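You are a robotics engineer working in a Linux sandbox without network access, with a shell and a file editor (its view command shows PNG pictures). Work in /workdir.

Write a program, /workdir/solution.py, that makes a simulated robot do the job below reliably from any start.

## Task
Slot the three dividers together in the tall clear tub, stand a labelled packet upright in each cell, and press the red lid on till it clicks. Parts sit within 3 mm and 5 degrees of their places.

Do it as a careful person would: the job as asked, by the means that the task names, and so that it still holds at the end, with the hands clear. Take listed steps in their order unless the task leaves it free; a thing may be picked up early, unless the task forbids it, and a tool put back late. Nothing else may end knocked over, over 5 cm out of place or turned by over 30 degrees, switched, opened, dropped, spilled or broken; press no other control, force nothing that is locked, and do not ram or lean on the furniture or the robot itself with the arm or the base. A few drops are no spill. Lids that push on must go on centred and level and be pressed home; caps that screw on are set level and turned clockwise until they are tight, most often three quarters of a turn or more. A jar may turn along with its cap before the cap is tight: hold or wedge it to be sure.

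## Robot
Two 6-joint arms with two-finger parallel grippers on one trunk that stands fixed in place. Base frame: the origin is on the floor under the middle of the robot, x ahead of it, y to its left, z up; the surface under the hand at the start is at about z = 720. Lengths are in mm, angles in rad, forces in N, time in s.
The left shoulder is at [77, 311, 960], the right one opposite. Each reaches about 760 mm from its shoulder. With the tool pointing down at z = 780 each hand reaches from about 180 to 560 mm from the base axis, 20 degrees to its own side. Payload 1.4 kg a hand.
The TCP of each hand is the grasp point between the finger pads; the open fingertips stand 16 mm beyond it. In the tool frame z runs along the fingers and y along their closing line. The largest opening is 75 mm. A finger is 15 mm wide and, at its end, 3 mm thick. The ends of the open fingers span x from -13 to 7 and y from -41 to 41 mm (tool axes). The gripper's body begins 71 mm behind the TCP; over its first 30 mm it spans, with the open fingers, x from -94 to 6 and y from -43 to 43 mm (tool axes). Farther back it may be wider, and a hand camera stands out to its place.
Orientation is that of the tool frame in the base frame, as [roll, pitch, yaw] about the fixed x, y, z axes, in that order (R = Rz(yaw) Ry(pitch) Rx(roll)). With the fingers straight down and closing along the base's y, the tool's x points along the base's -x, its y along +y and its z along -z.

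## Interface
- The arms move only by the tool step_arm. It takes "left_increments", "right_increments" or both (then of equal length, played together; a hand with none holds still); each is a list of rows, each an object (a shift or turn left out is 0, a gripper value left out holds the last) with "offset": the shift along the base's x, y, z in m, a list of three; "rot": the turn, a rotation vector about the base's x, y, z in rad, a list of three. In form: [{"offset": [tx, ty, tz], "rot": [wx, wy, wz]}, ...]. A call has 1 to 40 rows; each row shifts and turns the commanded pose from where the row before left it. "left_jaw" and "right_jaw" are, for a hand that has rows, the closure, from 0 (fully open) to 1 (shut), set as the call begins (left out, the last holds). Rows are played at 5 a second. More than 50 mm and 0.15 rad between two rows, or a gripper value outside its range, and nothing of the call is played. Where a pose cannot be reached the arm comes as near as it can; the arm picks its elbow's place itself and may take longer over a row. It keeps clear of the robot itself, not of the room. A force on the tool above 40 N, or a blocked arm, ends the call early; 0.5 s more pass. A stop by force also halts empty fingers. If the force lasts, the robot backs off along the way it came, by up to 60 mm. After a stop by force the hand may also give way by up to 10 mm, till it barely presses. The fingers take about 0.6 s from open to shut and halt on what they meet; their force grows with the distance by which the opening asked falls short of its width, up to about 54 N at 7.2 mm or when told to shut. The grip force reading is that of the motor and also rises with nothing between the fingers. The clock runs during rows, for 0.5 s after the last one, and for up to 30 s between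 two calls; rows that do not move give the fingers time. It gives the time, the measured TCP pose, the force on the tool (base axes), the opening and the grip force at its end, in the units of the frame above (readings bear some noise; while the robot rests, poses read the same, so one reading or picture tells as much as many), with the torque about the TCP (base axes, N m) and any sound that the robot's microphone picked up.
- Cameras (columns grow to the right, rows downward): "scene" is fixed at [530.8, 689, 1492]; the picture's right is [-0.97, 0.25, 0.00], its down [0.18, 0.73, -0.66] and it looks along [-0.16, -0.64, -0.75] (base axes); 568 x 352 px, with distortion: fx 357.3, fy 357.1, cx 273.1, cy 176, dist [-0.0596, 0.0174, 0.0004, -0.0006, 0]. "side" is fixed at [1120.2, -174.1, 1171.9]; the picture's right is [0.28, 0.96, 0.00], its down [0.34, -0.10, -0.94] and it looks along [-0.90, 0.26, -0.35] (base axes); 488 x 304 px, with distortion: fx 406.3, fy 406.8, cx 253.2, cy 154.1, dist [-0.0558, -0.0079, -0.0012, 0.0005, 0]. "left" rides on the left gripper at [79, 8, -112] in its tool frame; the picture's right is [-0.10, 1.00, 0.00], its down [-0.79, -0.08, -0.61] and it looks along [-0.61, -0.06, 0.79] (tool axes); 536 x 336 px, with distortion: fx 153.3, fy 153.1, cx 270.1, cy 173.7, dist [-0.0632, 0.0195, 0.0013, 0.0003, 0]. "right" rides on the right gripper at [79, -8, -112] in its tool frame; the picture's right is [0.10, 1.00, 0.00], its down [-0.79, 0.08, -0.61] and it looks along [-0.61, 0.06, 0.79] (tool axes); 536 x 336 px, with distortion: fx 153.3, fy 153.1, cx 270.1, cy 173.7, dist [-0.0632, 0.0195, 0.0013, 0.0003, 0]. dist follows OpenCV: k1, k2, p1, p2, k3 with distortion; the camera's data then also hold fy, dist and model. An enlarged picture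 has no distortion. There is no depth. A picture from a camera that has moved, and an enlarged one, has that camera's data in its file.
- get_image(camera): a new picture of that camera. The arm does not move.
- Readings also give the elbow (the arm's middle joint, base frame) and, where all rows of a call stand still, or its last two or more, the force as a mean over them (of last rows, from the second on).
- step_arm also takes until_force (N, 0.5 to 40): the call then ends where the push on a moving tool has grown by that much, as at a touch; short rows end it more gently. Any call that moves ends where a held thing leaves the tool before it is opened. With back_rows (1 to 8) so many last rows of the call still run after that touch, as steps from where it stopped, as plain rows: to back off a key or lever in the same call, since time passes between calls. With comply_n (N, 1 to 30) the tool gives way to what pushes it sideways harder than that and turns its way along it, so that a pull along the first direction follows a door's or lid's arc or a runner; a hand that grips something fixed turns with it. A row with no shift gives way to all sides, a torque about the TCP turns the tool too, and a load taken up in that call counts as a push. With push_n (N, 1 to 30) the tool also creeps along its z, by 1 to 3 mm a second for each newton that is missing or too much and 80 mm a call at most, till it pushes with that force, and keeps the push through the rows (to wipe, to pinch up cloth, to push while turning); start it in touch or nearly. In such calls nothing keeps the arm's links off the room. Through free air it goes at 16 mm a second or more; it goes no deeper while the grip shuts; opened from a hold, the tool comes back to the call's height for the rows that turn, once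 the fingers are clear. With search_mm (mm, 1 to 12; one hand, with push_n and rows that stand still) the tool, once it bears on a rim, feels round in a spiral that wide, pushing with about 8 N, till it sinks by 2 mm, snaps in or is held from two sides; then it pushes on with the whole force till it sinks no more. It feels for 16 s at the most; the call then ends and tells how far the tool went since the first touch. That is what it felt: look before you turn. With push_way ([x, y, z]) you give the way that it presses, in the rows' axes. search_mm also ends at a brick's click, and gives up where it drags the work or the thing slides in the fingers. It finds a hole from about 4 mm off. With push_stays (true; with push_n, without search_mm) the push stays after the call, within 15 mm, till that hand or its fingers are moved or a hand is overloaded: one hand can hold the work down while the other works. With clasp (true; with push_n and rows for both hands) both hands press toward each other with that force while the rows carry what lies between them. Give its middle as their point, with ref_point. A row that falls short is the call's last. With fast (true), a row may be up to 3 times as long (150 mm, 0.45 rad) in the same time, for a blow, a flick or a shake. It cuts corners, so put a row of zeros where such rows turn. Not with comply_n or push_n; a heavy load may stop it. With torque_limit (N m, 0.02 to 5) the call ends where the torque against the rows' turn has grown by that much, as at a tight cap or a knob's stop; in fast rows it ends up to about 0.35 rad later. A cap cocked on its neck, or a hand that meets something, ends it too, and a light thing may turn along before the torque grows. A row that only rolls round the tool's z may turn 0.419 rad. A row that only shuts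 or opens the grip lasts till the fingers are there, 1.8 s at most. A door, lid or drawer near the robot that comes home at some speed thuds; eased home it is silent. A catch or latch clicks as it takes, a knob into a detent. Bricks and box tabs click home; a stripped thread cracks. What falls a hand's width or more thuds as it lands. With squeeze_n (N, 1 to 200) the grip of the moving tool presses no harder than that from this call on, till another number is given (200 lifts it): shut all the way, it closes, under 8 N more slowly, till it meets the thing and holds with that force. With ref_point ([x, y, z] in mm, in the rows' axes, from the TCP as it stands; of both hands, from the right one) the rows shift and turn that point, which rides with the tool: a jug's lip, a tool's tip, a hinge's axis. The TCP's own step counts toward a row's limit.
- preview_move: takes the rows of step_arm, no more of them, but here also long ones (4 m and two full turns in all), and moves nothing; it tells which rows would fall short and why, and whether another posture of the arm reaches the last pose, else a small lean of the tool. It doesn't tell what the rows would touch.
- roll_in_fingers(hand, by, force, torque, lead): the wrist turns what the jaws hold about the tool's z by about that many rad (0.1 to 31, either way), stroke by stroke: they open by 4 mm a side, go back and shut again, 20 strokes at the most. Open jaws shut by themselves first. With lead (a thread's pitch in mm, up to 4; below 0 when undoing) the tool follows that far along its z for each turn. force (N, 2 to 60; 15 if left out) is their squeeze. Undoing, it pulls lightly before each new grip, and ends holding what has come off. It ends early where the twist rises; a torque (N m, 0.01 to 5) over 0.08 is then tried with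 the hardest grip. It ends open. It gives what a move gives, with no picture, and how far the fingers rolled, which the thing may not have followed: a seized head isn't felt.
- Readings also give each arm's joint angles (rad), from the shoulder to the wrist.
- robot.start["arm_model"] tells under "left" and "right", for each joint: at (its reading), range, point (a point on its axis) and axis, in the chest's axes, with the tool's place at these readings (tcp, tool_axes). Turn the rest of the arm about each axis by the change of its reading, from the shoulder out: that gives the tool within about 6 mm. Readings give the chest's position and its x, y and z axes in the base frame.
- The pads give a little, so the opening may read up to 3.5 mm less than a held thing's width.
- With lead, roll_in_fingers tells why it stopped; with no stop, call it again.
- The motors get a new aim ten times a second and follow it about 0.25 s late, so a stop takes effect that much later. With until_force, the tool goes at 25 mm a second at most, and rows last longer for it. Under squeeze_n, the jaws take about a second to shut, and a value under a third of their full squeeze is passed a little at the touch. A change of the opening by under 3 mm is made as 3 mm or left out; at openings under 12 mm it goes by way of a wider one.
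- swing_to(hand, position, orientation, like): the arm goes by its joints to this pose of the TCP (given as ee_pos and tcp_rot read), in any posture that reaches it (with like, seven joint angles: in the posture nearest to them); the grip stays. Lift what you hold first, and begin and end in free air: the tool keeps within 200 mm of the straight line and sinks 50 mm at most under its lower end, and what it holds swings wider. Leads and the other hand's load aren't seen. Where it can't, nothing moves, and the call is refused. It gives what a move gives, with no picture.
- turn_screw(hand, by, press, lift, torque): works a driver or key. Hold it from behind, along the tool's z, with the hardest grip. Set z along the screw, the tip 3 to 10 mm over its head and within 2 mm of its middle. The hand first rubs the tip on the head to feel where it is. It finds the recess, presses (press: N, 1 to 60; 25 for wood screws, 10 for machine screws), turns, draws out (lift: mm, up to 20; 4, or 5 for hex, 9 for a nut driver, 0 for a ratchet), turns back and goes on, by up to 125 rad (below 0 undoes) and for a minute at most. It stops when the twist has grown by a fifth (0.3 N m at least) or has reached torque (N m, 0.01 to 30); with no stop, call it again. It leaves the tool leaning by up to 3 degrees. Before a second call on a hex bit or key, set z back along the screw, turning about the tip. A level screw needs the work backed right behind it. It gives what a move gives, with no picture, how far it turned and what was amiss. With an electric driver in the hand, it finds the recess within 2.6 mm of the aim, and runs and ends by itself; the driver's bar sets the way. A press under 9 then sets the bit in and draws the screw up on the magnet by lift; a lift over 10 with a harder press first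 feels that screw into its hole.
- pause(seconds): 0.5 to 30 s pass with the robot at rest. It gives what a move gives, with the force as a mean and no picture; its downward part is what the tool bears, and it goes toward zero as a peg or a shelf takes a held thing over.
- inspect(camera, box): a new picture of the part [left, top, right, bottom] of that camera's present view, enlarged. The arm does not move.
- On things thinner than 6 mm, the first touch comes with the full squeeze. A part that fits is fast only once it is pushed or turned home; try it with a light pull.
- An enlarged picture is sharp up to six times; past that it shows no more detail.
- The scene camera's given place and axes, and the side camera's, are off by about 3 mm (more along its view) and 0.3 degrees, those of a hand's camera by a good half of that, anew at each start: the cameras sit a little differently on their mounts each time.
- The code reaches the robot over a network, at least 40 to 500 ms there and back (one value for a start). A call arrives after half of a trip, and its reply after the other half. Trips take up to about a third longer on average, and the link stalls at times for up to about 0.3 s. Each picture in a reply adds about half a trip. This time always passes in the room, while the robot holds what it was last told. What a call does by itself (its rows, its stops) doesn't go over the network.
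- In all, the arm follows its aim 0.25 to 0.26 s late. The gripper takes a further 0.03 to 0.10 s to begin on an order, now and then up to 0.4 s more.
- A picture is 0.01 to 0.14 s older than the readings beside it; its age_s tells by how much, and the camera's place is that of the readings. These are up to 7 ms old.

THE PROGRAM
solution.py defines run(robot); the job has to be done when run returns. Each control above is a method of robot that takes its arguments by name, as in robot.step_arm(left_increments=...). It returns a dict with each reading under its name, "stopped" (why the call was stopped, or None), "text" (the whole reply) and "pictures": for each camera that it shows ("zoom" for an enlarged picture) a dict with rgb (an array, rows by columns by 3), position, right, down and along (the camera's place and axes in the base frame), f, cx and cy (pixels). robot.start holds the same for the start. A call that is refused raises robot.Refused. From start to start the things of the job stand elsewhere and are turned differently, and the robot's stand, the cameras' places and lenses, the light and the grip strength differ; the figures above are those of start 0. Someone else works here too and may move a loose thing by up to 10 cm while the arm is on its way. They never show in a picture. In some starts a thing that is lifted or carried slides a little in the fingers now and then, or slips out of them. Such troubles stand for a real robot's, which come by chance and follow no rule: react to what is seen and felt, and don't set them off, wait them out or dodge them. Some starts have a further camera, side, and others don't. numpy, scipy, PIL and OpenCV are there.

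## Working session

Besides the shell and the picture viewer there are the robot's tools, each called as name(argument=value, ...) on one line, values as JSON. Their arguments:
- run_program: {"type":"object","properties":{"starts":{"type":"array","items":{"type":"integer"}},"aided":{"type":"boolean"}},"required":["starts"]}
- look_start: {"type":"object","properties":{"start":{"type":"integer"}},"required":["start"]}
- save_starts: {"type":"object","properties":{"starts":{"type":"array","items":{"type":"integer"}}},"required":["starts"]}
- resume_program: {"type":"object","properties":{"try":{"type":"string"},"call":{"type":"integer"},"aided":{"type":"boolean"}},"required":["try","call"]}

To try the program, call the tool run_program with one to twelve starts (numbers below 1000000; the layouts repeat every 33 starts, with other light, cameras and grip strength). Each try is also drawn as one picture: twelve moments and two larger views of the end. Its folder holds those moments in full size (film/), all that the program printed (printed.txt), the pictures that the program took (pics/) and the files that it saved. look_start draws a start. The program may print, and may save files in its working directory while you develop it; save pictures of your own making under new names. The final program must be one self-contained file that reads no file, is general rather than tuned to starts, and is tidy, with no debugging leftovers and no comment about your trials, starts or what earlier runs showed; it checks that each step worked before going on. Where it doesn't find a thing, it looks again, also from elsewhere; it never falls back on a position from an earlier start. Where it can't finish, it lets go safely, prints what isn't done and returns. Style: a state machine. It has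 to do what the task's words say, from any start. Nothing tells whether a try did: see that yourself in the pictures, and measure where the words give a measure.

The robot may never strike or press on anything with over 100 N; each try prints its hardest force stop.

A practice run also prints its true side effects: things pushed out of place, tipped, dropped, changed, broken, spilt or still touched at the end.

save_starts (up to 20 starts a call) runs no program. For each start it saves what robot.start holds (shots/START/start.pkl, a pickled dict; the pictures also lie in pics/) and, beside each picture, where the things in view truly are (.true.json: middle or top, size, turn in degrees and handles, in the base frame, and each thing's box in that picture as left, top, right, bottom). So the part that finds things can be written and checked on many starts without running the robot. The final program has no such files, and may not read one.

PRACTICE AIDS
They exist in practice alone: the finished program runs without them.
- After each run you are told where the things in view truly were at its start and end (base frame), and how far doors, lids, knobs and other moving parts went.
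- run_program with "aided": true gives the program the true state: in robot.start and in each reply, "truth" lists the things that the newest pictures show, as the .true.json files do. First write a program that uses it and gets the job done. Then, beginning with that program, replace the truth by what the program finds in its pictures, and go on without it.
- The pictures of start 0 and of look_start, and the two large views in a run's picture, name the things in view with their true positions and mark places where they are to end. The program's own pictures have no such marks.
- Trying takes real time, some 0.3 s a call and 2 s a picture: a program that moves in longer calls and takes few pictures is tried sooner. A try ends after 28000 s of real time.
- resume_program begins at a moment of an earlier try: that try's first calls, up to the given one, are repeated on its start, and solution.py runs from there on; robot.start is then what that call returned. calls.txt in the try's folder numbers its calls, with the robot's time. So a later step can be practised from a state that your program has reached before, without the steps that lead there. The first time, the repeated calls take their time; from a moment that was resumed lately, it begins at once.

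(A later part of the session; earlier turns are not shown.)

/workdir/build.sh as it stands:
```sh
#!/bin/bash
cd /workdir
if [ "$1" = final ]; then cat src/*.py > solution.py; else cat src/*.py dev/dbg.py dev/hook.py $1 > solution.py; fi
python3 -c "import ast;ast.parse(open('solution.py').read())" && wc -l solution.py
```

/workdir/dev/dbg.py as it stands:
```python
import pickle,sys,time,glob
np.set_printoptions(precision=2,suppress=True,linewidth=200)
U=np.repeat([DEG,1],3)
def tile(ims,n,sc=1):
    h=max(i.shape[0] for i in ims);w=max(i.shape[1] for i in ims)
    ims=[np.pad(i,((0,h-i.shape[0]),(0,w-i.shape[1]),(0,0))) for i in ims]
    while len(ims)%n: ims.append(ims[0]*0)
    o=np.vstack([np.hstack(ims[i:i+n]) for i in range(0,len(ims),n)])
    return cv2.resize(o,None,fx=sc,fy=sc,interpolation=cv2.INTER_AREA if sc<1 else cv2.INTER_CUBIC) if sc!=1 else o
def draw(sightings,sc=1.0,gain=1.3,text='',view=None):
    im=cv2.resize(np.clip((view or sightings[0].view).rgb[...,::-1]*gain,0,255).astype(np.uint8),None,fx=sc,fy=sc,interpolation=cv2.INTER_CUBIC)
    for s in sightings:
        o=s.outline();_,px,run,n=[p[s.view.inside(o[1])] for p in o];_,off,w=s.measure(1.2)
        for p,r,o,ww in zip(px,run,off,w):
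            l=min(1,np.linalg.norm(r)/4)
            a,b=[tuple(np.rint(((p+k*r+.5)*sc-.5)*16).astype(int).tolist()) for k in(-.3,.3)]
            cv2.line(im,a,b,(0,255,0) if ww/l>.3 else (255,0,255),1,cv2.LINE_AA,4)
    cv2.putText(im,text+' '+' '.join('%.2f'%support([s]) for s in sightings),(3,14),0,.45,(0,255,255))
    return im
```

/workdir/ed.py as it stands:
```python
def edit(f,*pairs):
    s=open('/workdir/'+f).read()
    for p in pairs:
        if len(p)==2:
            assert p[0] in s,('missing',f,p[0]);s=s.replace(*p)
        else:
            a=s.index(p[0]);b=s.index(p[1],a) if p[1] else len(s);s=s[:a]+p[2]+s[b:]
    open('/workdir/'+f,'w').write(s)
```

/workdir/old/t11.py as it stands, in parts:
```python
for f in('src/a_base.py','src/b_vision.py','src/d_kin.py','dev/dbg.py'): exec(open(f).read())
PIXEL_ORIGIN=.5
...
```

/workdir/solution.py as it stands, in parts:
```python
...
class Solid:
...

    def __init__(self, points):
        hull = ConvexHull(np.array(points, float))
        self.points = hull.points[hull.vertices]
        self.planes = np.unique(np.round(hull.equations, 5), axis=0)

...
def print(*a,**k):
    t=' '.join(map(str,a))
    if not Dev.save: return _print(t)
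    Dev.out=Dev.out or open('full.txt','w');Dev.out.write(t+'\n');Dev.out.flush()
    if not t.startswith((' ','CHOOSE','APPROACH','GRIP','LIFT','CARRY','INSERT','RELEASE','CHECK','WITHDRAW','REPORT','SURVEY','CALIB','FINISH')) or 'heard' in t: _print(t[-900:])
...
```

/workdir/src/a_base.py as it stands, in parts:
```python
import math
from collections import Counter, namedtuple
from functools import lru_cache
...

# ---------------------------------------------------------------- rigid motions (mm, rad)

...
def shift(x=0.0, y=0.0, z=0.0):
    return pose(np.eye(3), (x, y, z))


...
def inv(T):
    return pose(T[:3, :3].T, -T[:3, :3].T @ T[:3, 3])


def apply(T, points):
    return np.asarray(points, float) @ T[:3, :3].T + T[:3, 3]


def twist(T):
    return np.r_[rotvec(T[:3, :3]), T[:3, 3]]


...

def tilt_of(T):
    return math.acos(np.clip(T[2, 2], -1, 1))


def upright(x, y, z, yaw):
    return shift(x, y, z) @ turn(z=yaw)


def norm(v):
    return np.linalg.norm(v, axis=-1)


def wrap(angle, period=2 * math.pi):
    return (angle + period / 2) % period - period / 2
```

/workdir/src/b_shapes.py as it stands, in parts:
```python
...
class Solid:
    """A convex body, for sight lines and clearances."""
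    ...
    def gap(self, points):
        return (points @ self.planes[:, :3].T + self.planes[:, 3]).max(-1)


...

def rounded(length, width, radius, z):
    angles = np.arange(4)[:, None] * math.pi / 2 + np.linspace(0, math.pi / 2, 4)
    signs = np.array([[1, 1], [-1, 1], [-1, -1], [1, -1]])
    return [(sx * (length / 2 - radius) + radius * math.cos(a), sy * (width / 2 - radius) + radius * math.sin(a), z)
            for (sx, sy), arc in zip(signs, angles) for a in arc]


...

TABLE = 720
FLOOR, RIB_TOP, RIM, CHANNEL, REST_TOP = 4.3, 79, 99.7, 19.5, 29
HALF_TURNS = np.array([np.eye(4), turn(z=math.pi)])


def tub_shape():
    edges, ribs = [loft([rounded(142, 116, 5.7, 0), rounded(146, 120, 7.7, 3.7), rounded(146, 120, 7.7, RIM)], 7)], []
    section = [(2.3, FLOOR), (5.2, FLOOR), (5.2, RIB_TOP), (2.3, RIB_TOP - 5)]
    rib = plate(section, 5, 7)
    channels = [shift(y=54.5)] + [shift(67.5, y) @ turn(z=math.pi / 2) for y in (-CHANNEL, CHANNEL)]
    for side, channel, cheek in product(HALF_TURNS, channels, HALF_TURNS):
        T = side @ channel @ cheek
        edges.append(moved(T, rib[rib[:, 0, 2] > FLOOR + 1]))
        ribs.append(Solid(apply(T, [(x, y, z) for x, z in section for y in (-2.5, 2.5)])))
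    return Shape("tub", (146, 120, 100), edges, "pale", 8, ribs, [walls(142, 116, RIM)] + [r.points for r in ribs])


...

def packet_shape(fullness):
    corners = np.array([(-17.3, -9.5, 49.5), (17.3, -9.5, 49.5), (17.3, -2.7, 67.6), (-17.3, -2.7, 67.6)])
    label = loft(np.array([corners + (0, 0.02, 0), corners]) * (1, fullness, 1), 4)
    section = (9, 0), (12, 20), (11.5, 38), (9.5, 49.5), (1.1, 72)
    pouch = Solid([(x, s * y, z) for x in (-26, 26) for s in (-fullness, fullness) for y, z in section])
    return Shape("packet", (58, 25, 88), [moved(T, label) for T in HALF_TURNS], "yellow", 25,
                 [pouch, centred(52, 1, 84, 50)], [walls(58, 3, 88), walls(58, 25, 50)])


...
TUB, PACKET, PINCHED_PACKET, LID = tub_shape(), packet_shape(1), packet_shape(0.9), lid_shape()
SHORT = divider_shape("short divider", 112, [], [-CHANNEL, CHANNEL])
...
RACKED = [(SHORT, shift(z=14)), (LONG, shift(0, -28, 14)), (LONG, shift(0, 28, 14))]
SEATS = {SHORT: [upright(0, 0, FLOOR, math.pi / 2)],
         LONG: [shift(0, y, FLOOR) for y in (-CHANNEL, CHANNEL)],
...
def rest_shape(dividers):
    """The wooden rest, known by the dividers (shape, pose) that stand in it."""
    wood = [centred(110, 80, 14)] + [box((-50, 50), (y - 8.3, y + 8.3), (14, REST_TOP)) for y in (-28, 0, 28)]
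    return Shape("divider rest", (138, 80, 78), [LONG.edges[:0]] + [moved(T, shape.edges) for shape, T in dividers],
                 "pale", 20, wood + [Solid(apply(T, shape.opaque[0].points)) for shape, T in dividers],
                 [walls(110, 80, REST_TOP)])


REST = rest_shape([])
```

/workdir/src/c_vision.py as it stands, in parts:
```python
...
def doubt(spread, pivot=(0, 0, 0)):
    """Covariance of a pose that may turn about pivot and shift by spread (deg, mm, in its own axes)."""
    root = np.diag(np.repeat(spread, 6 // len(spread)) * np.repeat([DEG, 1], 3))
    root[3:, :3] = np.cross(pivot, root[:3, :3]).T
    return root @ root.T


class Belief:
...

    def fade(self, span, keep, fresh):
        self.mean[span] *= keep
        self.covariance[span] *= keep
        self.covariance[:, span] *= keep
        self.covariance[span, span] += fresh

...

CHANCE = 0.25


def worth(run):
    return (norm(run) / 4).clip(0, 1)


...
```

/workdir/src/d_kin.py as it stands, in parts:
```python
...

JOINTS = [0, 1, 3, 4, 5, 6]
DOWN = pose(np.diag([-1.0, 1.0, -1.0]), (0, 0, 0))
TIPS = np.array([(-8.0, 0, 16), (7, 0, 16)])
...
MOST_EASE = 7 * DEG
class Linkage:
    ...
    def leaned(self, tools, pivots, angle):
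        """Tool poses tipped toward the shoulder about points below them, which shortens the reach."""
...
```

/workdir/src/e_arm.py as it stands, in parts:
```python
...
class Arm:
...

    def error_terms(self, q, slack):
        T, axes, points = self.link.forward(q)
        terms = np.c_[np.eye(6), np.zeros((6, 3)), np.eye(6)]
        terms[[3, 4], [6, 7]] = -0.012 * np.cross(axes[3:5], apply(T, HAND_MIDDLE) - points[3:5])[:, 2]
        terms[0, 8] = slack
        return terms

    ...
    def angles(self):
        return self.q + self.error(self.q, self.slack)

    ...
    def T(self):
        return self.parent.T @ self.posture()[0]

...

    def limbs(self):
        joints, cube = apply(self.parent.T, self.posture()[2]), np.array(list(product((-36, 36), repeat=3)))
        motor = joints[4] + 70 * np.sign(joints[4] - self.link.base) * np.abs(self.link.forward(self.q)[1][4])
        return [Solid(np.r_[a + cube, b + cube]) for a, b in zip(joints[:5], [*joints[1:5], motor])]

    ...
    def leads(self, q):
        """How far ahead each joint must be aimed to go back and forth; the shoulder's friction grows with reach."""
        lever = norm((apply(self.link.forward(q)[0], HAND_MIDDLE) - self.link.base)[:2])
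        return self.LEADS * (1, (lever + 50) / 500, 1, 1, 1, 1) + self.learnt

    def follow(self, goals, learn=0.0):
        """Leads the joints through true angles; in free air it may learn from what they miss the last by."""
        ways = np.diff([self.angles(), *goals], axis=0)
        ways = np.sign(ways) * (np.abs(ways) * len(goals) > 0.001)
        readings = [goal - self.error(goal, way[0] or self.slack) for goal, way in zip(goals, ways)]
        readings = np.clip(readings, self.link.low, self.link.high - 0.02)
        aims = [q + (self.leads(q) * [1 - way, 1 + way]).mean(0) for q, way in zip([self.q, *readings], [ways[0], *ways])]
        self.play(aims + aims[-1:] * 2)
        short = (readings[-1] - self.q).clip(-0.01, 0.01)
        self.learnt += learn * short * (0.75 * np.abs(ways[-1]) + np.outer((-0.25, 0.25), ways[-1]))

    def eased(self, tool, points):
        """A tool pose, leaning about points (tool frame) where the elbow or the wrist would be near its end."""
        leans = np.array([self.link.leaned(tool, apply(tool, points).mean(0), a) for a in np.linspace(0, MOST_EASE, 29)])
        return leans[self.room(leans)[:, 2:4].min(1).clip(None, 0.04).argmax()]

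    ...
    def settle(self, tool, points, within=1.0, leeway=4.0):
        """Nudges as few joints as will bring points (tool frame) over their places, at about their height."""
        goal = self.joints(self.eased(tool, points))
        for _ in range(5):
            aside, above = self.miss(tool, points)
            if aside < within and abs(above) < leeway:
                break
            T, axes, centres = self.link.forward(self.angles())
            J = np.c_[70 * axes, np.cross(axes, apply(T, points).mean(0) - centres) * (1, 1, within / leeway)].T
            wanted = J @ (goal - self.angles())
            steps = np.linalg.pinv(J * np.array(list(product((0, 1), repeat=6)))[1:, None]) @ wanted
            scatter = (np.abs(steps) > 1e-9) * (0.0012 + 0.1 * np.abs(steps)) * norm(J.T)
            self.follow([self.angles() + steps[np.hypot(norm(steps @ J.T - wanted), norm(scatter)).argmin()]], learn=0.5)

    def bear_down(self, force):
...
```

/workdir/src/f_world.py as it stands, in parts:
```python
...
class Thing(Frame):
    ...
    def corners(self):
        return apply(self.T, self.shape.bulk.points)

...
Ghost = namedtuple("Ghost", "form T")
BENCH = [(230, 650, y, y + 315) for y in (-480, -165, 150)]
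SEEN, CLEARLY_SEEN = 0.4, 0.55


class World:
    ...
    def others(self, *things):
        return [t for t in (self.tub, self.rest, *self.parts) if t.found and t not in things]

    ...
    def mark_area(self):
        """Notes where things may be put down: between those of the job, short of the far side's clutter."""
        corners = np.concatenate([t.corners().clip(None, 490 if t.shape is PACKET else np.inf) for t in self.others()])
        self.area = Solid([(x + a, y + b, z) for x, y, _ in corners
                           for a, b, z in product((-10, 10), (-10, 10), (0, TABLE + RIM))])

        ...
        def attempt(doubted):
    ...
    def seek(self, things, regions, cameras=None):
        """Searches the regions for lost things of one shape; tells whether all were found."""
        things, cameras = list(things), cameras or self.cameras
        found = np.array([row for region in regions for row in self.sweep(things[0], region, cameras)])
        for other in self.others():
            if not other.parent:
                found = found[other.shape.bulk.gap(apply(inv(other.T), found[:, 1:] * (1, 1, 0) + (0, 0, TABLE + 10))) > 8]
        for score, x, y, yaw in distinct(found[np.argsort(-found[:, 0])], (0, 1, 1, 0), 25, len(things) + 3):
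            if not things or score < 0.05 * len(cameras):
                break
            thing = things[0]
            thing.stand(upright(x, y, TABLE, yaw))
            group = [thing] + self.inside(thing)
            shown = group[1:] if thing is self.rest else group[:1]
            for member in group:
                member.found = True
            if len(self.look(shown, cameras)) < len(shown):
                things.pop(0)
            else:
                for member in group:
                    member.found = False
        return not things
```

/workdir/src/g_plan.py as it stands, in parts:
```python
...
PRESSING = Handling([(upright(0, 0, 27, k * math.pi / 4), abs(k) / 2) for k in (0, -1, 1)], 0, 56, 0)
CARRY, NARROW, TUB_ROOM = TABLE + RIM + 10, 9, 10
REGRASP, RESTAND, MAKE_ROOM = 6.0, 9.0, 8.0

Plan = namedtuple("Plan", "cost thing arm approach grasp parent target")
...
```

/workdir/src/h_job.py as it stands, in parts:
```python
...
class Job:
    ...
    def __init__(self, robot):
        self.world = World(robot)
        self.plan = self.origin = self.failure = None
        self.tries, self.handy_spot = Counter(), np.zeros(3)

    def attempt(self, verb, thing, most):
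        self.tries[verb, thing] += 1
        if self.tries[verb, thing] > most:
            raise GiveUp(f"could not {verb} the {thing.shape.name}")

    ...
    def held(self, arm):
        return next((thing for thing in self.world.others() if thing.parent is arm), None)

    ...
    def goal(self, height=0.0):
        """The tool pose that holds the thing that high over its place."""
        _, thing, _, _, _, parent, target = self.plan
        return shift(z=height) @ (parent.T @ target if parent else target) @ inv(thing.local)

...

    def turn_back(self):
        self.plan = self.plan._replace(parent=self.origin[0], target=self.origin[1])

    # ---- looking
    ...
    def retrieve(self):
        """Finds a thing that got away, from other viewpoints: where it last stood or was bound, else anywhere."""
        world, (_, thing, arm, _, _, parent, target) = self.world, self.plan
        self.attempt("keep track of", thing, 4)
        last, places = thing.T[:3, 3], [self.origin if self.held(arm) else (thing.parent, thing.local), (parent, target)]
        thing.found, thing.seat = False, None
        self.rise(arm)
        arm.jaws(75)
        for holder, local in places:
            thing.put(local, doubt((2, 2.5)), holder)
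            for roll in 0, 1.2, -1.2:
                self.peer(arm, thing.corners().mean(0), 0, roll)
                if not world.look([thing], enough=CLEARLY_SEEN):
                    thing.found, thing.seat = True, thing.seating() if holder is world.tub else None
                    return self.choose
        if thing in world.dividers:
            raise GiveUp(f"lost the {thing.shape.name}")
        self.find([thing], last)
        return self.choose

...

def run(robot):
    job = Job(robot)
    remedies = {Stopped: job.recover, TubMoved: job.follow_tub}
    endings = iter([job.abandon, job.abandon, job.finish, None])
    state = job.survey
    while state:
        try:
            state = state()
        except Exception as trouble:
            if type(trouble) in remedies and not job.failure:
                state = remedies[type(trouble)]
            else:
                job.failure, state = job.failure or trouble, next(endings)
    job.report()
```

```bash
cd /workdir && ./build.sh final && python3 - <<'E'
import ast,re,collections
s=open('solution.py').read();t=ast.parse(s)
names=collections.Counter(re.findall(r'[A-Za-z_]\w*',re.sub(r'""".*?"""|#.*?\n','',s,flags=re.S)))
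for n in ast.walk(t):
    for x in ([n.name] if isinstance(n,(ast.FunctionDef,ast.ClassDef)) else [n.id] if isinstance(n,ast.Name) and isinstance(n.ctx,ast.Store) else [n.attr] if isinstance(n,ast.Attribute) and isinstance(n.ctx,ast.Store) else [n.arg] if isinstance(n,ast.arg) else []):
        if names[x]<2: print('unused',x)
for f in ast.walk(t):
    if isinstance(f,ast.FunctionDef):
        st={n.id for n in ast.walk(f) if isinstance(n,ast.Name) and isinstance(n.ctx,ast.Store)}|{a.arg for a in f.args.args}
        ld={n.id for n in ast.walk(f) if isinstance(n,ast.Name) and isinstance(n.ctx,ast.Load)}
        if st-ld-{'_','self'}: print(f.name,st-ld-{'_','self'})
print('no doc:',[f.name for f in ast.walk(t) if isinstance(f,(ast.FunctionDef,ast.ClassDef)) and not ast.get_docstring(f) and f.name!='__init__'])
E
python3 -m pyflakes solution.py 2>&1 | head
```

```text
1596 solution.py
unused tilt_of
unused wrap
no doc: ['rot', 'rotvec', 'pose', 'shift', 'turn', 'inv', 'apply', 'twist', 'untwist', 'yaw_of', 'tilt_of', 'upright', 'norm', 'wrap', 'box', 'rounded', 'moved', 'centred', 'tub_shape', 'divider_shape', 'packet_shape', 'lid_shape', 'camera_pose', 'worth', 'merit', 'read_pose', 'opening_for', 'footprints', 'clearance', 'run', 'gap', 'side', 'extend', 'fade', 'save', 'restore', 'put', 'loosen', 'parent', 'local', 'T', 'pixels', 'inside', 'channel', 'sample', 'motion', 'joints', 'tool', 'error_terms', 'error', 'angles', 'T', 'basis', 'gripping', 'limbs', 'call', 'jaws', 'form', 'corners', 'stand', 'others', 'inside', 'loose', 'free_seats', 'spots', 'obstacles', 'sightings', 'attempt', 'clicked', 'held', 'foot', 'raised', 'rise', 'go', 'miss', 'in_reach', 'turn_back', 'report', 'mistaken', 'attempt', 'share']
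python3.13: No module named pyflakes
```

```bash
cd /workdir && python3 - <<'E'
from ed import edit
edit('src/a_base.py',
('import math\n','''"""Slots three dividers together in the tub, stands a packet in each cell and presses the lid on till it clicks.

The parts are found and followed by fitting their outlines to enlarged pictures. One belief holds the poses of all
things, cameras and arms, so every look also corrects the arms' readings. The job itself is a state machine (Job):

    survey -> calibrate -> choose -> approach -> grip -> lift -> carry -> insert -> release -> withdraw -> check

From check it goes back to choose, and on to press and finish once every part is seated. Troubles lead to retrieve
(a part got away), follow_tub (the tub was moved), recover (a move ended early) or abandon (the job can't be done).

Lengths are in mm, angles in rad and forces in N; a pose is a 4 x 4 matrix.
"""

import math
'''),
('rigid motions (mm, rad)','rigid motions'),
('def tilt_of(T):','def upright(',''),
('\n\ndef wrap(',None,''),
('def twist(T):\n','def twist(T):\n    """A pose as six numbers: rotation vector, then shift."""\n'))
edit('dev/dbg.py',('def tile(','def tilt_of(T): return math.acos(np.clip(T[2,2],-1,1))\ndef wrap(a,p=2*math.pi): return (a+p/2)%p-p/2\ndef tile('))
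edit('src/b_shapes.py',
('def rounded(length, width, radius, z):\n','def rounded(length, width, radius, z):\n    """A ring of corners round a level rectangle with rounded corners."""\n'),
('''TABLE = 720
FLOOR, RIB_TOP, RIM, CHANNEL, REST_TOP = 4.3, 79, 99.7, 19.5, 29
''','''TABLE = 720
FLOOR, RIB_TOP, RIM = 4.3, 79, 99.7  # heights in the tub
CHANNEL = 19.5  # from the tub's middle to a long divider's channel
REST_TOP = 29
'''),
('def tub_shape():\n','def tub_shape():\n    """The clear tub, known by its outline and the ribs of its channels."""\n'),
('def packet_shape(fullness):\n','def packet_shape(fullness):\n    """The clear packet, known by the label on each face."""\n'),
('SEATS = {SHORT','\n# The places in the tub, in the order of the job, and how far off a part may sit: turns (deg), then shifts.\nSEATS = {SHORT'),
('\n\nREST = rest_shape([])\n','\n\nREST = rest_shape([])\n\n'))
edit('src/c_vision.py',
('    def fade(self, span, keep, fresh):\n','    def fade(self, span, keep, fresh):\n        """Keeps that share of what is known of some errors, and adds fresh doubt."""\n'),
('CHANCE = 0.25\n','CHANCE = 0.25  # the share of a wrongly placed outline that still meets edges\n'),
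('def worth(run):\n','def worth(run):\n    """How much pieces of outline count, by their length in the picture."""\n'))
edit('src/d_kin.py',
('JOINTS = [0, 1, 3, 4, 5, 6]\n','JOINTS = [0, 1, 3, 4, 5, 6]  # those of the seven readings that move\n'))
edit('src/e_arm.py',
('''        aims = [q + (self.leads(q) * [1 - way, 1 + way]).mean(0) for q, way in zip([self.q, *readings], [ways[0], *ways])]
''','''        aims = [q + (self.leads(q) * [1 - way, 1 + way]).mean(0)
                for q, way in zip([self.q, *readings], [ways[0], *ways])]
'''),
('''        leans = np.array([self.link.leaned(tool, apply(tool, points).mean(0), a) for a in np.linspace(0, MOST_EASE, 29)])
''','''        pivot = apply(tool, points).mean(0)
        leans = np.array([self.link.leaned(tool, pivot, angle) for angle in np.linspace(0, MOST_EASE, 29)])
'''),
('''            self.follow([self.angles() + steps[np.hypot(norm(steps @ J.T - wanted), norm(scatter)).argmin()]], learn=0.5)
''','''            best = np.hypot(norm(steps @ J.T - wanted), norm(scatter)).argmin()
            self.follow([self.angles() + steps[best]], learn=0.5)
'''),
('    def error_terms(self, q, slack):\n','    def error_terms(self, q, slack):\n        """The matrix that turns the arm\'s part of the belief into the errors of its joint readings."""\n'),
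('    def limbs(self):\n','    def limbs(self):\n        """Rough solids of the arm, for what it hides from the cameras."""\n'))
edit('src/f_world.py',
('''        for other in self.others():
            if not other.parent:
                found = found[other.shape.bulk.gap(apply(inv(other.T), found[:, 1:] * (1, 1, 0) + (0, 0, TABLE + 10))) > 8]
''','''        for other in self.others():
            if not other.parent:
                middles = found[:, 1:] * (1, 1, 0) + (0, 0, TABLE + 10)
                found = found[other.shape.bulk.gap(apply(inv(other.T), middles)) > 8]
'''),
('''for y in (-480, -165, 150)]
SEEN, CLEARLY_SEEN = 0.4, 0.55
''','''for y in (-480, -165, 150)]  # all that the arms reach, in three regions
FAR_SIDE = 490  # the x beyond which a packet may stand among other things
SEEN, CLEARLY_SEEN = 0.4, 0.55  # shares of an outline that lie on edges
'''),
('''        corners = np.concatenate([t.corners().clip(None, 490 if t.shape is PACKET else np.inf) for t in self.others()])
        self.area = Solid([(x + a, y + b, z) for x, y, _ in corners
''','''        corners = [(min(x, FAR_SIDE) if t.shape is PACKET else x, y) for t in self.others() for x, y, _ in t.corners()]
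        self.area = Solid([(x + a, y + b, z) for x, y in corners
'''))
edit('src/g_plan.py',
('''CARRY, NARROW, TUB_ROOM = TABLE + RIM + 10, 9, 10
REGRASP, RESTAND, MAKE_ROOM = 6.0, 9.0, 8.0
''','''CARRY = TABLE + RIM + 10  # the height of a carried thing's foot
NARROW = 9  # the fingers' spare opening inside the tub
TUB_ROOM = 10
REGRASP, RESTAND, MAKE_ROOM = 6.0, 9.0, 8.0  # costs of a second grip, of moving the tub, of moving a packet aside
'''))
edit('src/h_job.py',
('        self.plan = self.origin = self.failure = None\n        self.tries, self.handy_spot = Counter(), np.zeros(3)\n',
 '        self.plan = self.origin = self.failure = None\n        self.tries = Counter()\n        self.handy_spot = np.zeros(3)  # where the tub was last judged to stand well\n'),
('    def attempt(self, verb, thing, most):\n','    def attempt(self, verb, thing, most):\n        """Counts a try, and gives up after that many."""\n'),
('    def turn_back(self):\n','    def turn_back(self):\n        """Makes the place where the held thing came from its goal."""\n'),
('def run(robot):\n','def run(robot):\n    """Steps through the states; after a failure, each further trouble leads to a plainer ending."""\n'))
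E
./build.sh final; awk 'length>120{print FNR": "length}' solution.py; grep -n -B3 -A2 "^# -----" solution.py | cut -c1-60 | tr '\n' '|' | fold -w 200; echo; grep -n -i "start [0-9]\|trial\|debug\|run 0\|open(\|print" solution.py; python3 -c "import solution"; cp solution.py old/final_a.py
```

```text
1624 solution.py
1532: 121
23-from scipy.spatial import ConvexHull|24-from scipy.spatial.transform import Rotation|25-|26:# -------------------------------------------------------|27-|28-DEG = math.pi / 180|--|78-def norm(v):|7
9-    return np.linalg.norm(v, axis=-1)|80-|81:# -------------------------------------------------------|82-|83-class Solid:|--|246-|247-|248-|249:# ---------------------------------------------------
---|250-|251-def doubt(spread, pivot=(0, 0, 0)):|--|326-    return M|327-|328-|329:# ------------------------------------------------------|330-|331-def camera_pose(picture):|--|546-        belief.res
tore(prior)|547-    return fit(belief, sightings, max(results, key=lambd|548-|549:# ------------------------------------------------------|550-|551-JOINTS = [0, 1, 3, 4, 5, 6]  # those of the seven re
adin|--|632-                      box((-14, 80), (-14, 14), (-127, -|633-|634-|635:# ------------------------------------------------------|636-|637-class Stopped(Exception):|--|827-                  
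**{self.side + "_jaw": 1 - opening / 7|828-|829-|830:# ------------------------------------------------------|831-|832-class Camera(Frame):|--|1029-        return not things|1030-|1031-|1032:# -------
----------------------------------------------|1033-|1034-class Handling:|--|1235-    return plan if np.isfinite(plan.cost) else None|1236-|1237-|1238:# -----------------------------------------------
------|1239-|1240-# The heights over its place at which a thing halts on |
1148:def footprints(shape, poses):
1155:    return other.form.bulk.gap(apply(inv(other.T), footprints(shape, poses))).min(1)
1161:    poses = poses[world.area.gap(footprints(shape, poses)).max(1) < overhang]
1606:        print(f"Not finished: {self.failure}. Still open: {', '.join(undone)}." if undone else
```

```bash
cd /workdir && python3 - <<'E'
from ed import edit
import glob
edit('src/h_job.py',
('''        last, places = thing.T[:3, 3], [self.origin if self.held(arm) else (thing.parent, thing.local), (parent, target)]
        thing.found, thing.seat = False, None
''','''        places = [self.origin if self.held(arm) else (thing.parent, thing.local), (parent, target)]
        last, thing.found, thing.seat = thing.T[:3, 3], False, None
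'''))
for i,f in enumerate(sorted(glob.glob('src/*.py'))):
    s=open(f).read().strip('\n');open(f,'w').write(('\n\n' if i else '')+s+'\n')
E
./build.sh final; awk 'length>120{print FNR": "length}' solution.py; python3 -c "import solution" && cp solution.py old/final_a.py; rm -rf __pycache__; md5sum solution.py
```

```text
1625 solution.py
fe488d38ea06c1488731e03a4e459182  solution.py
```

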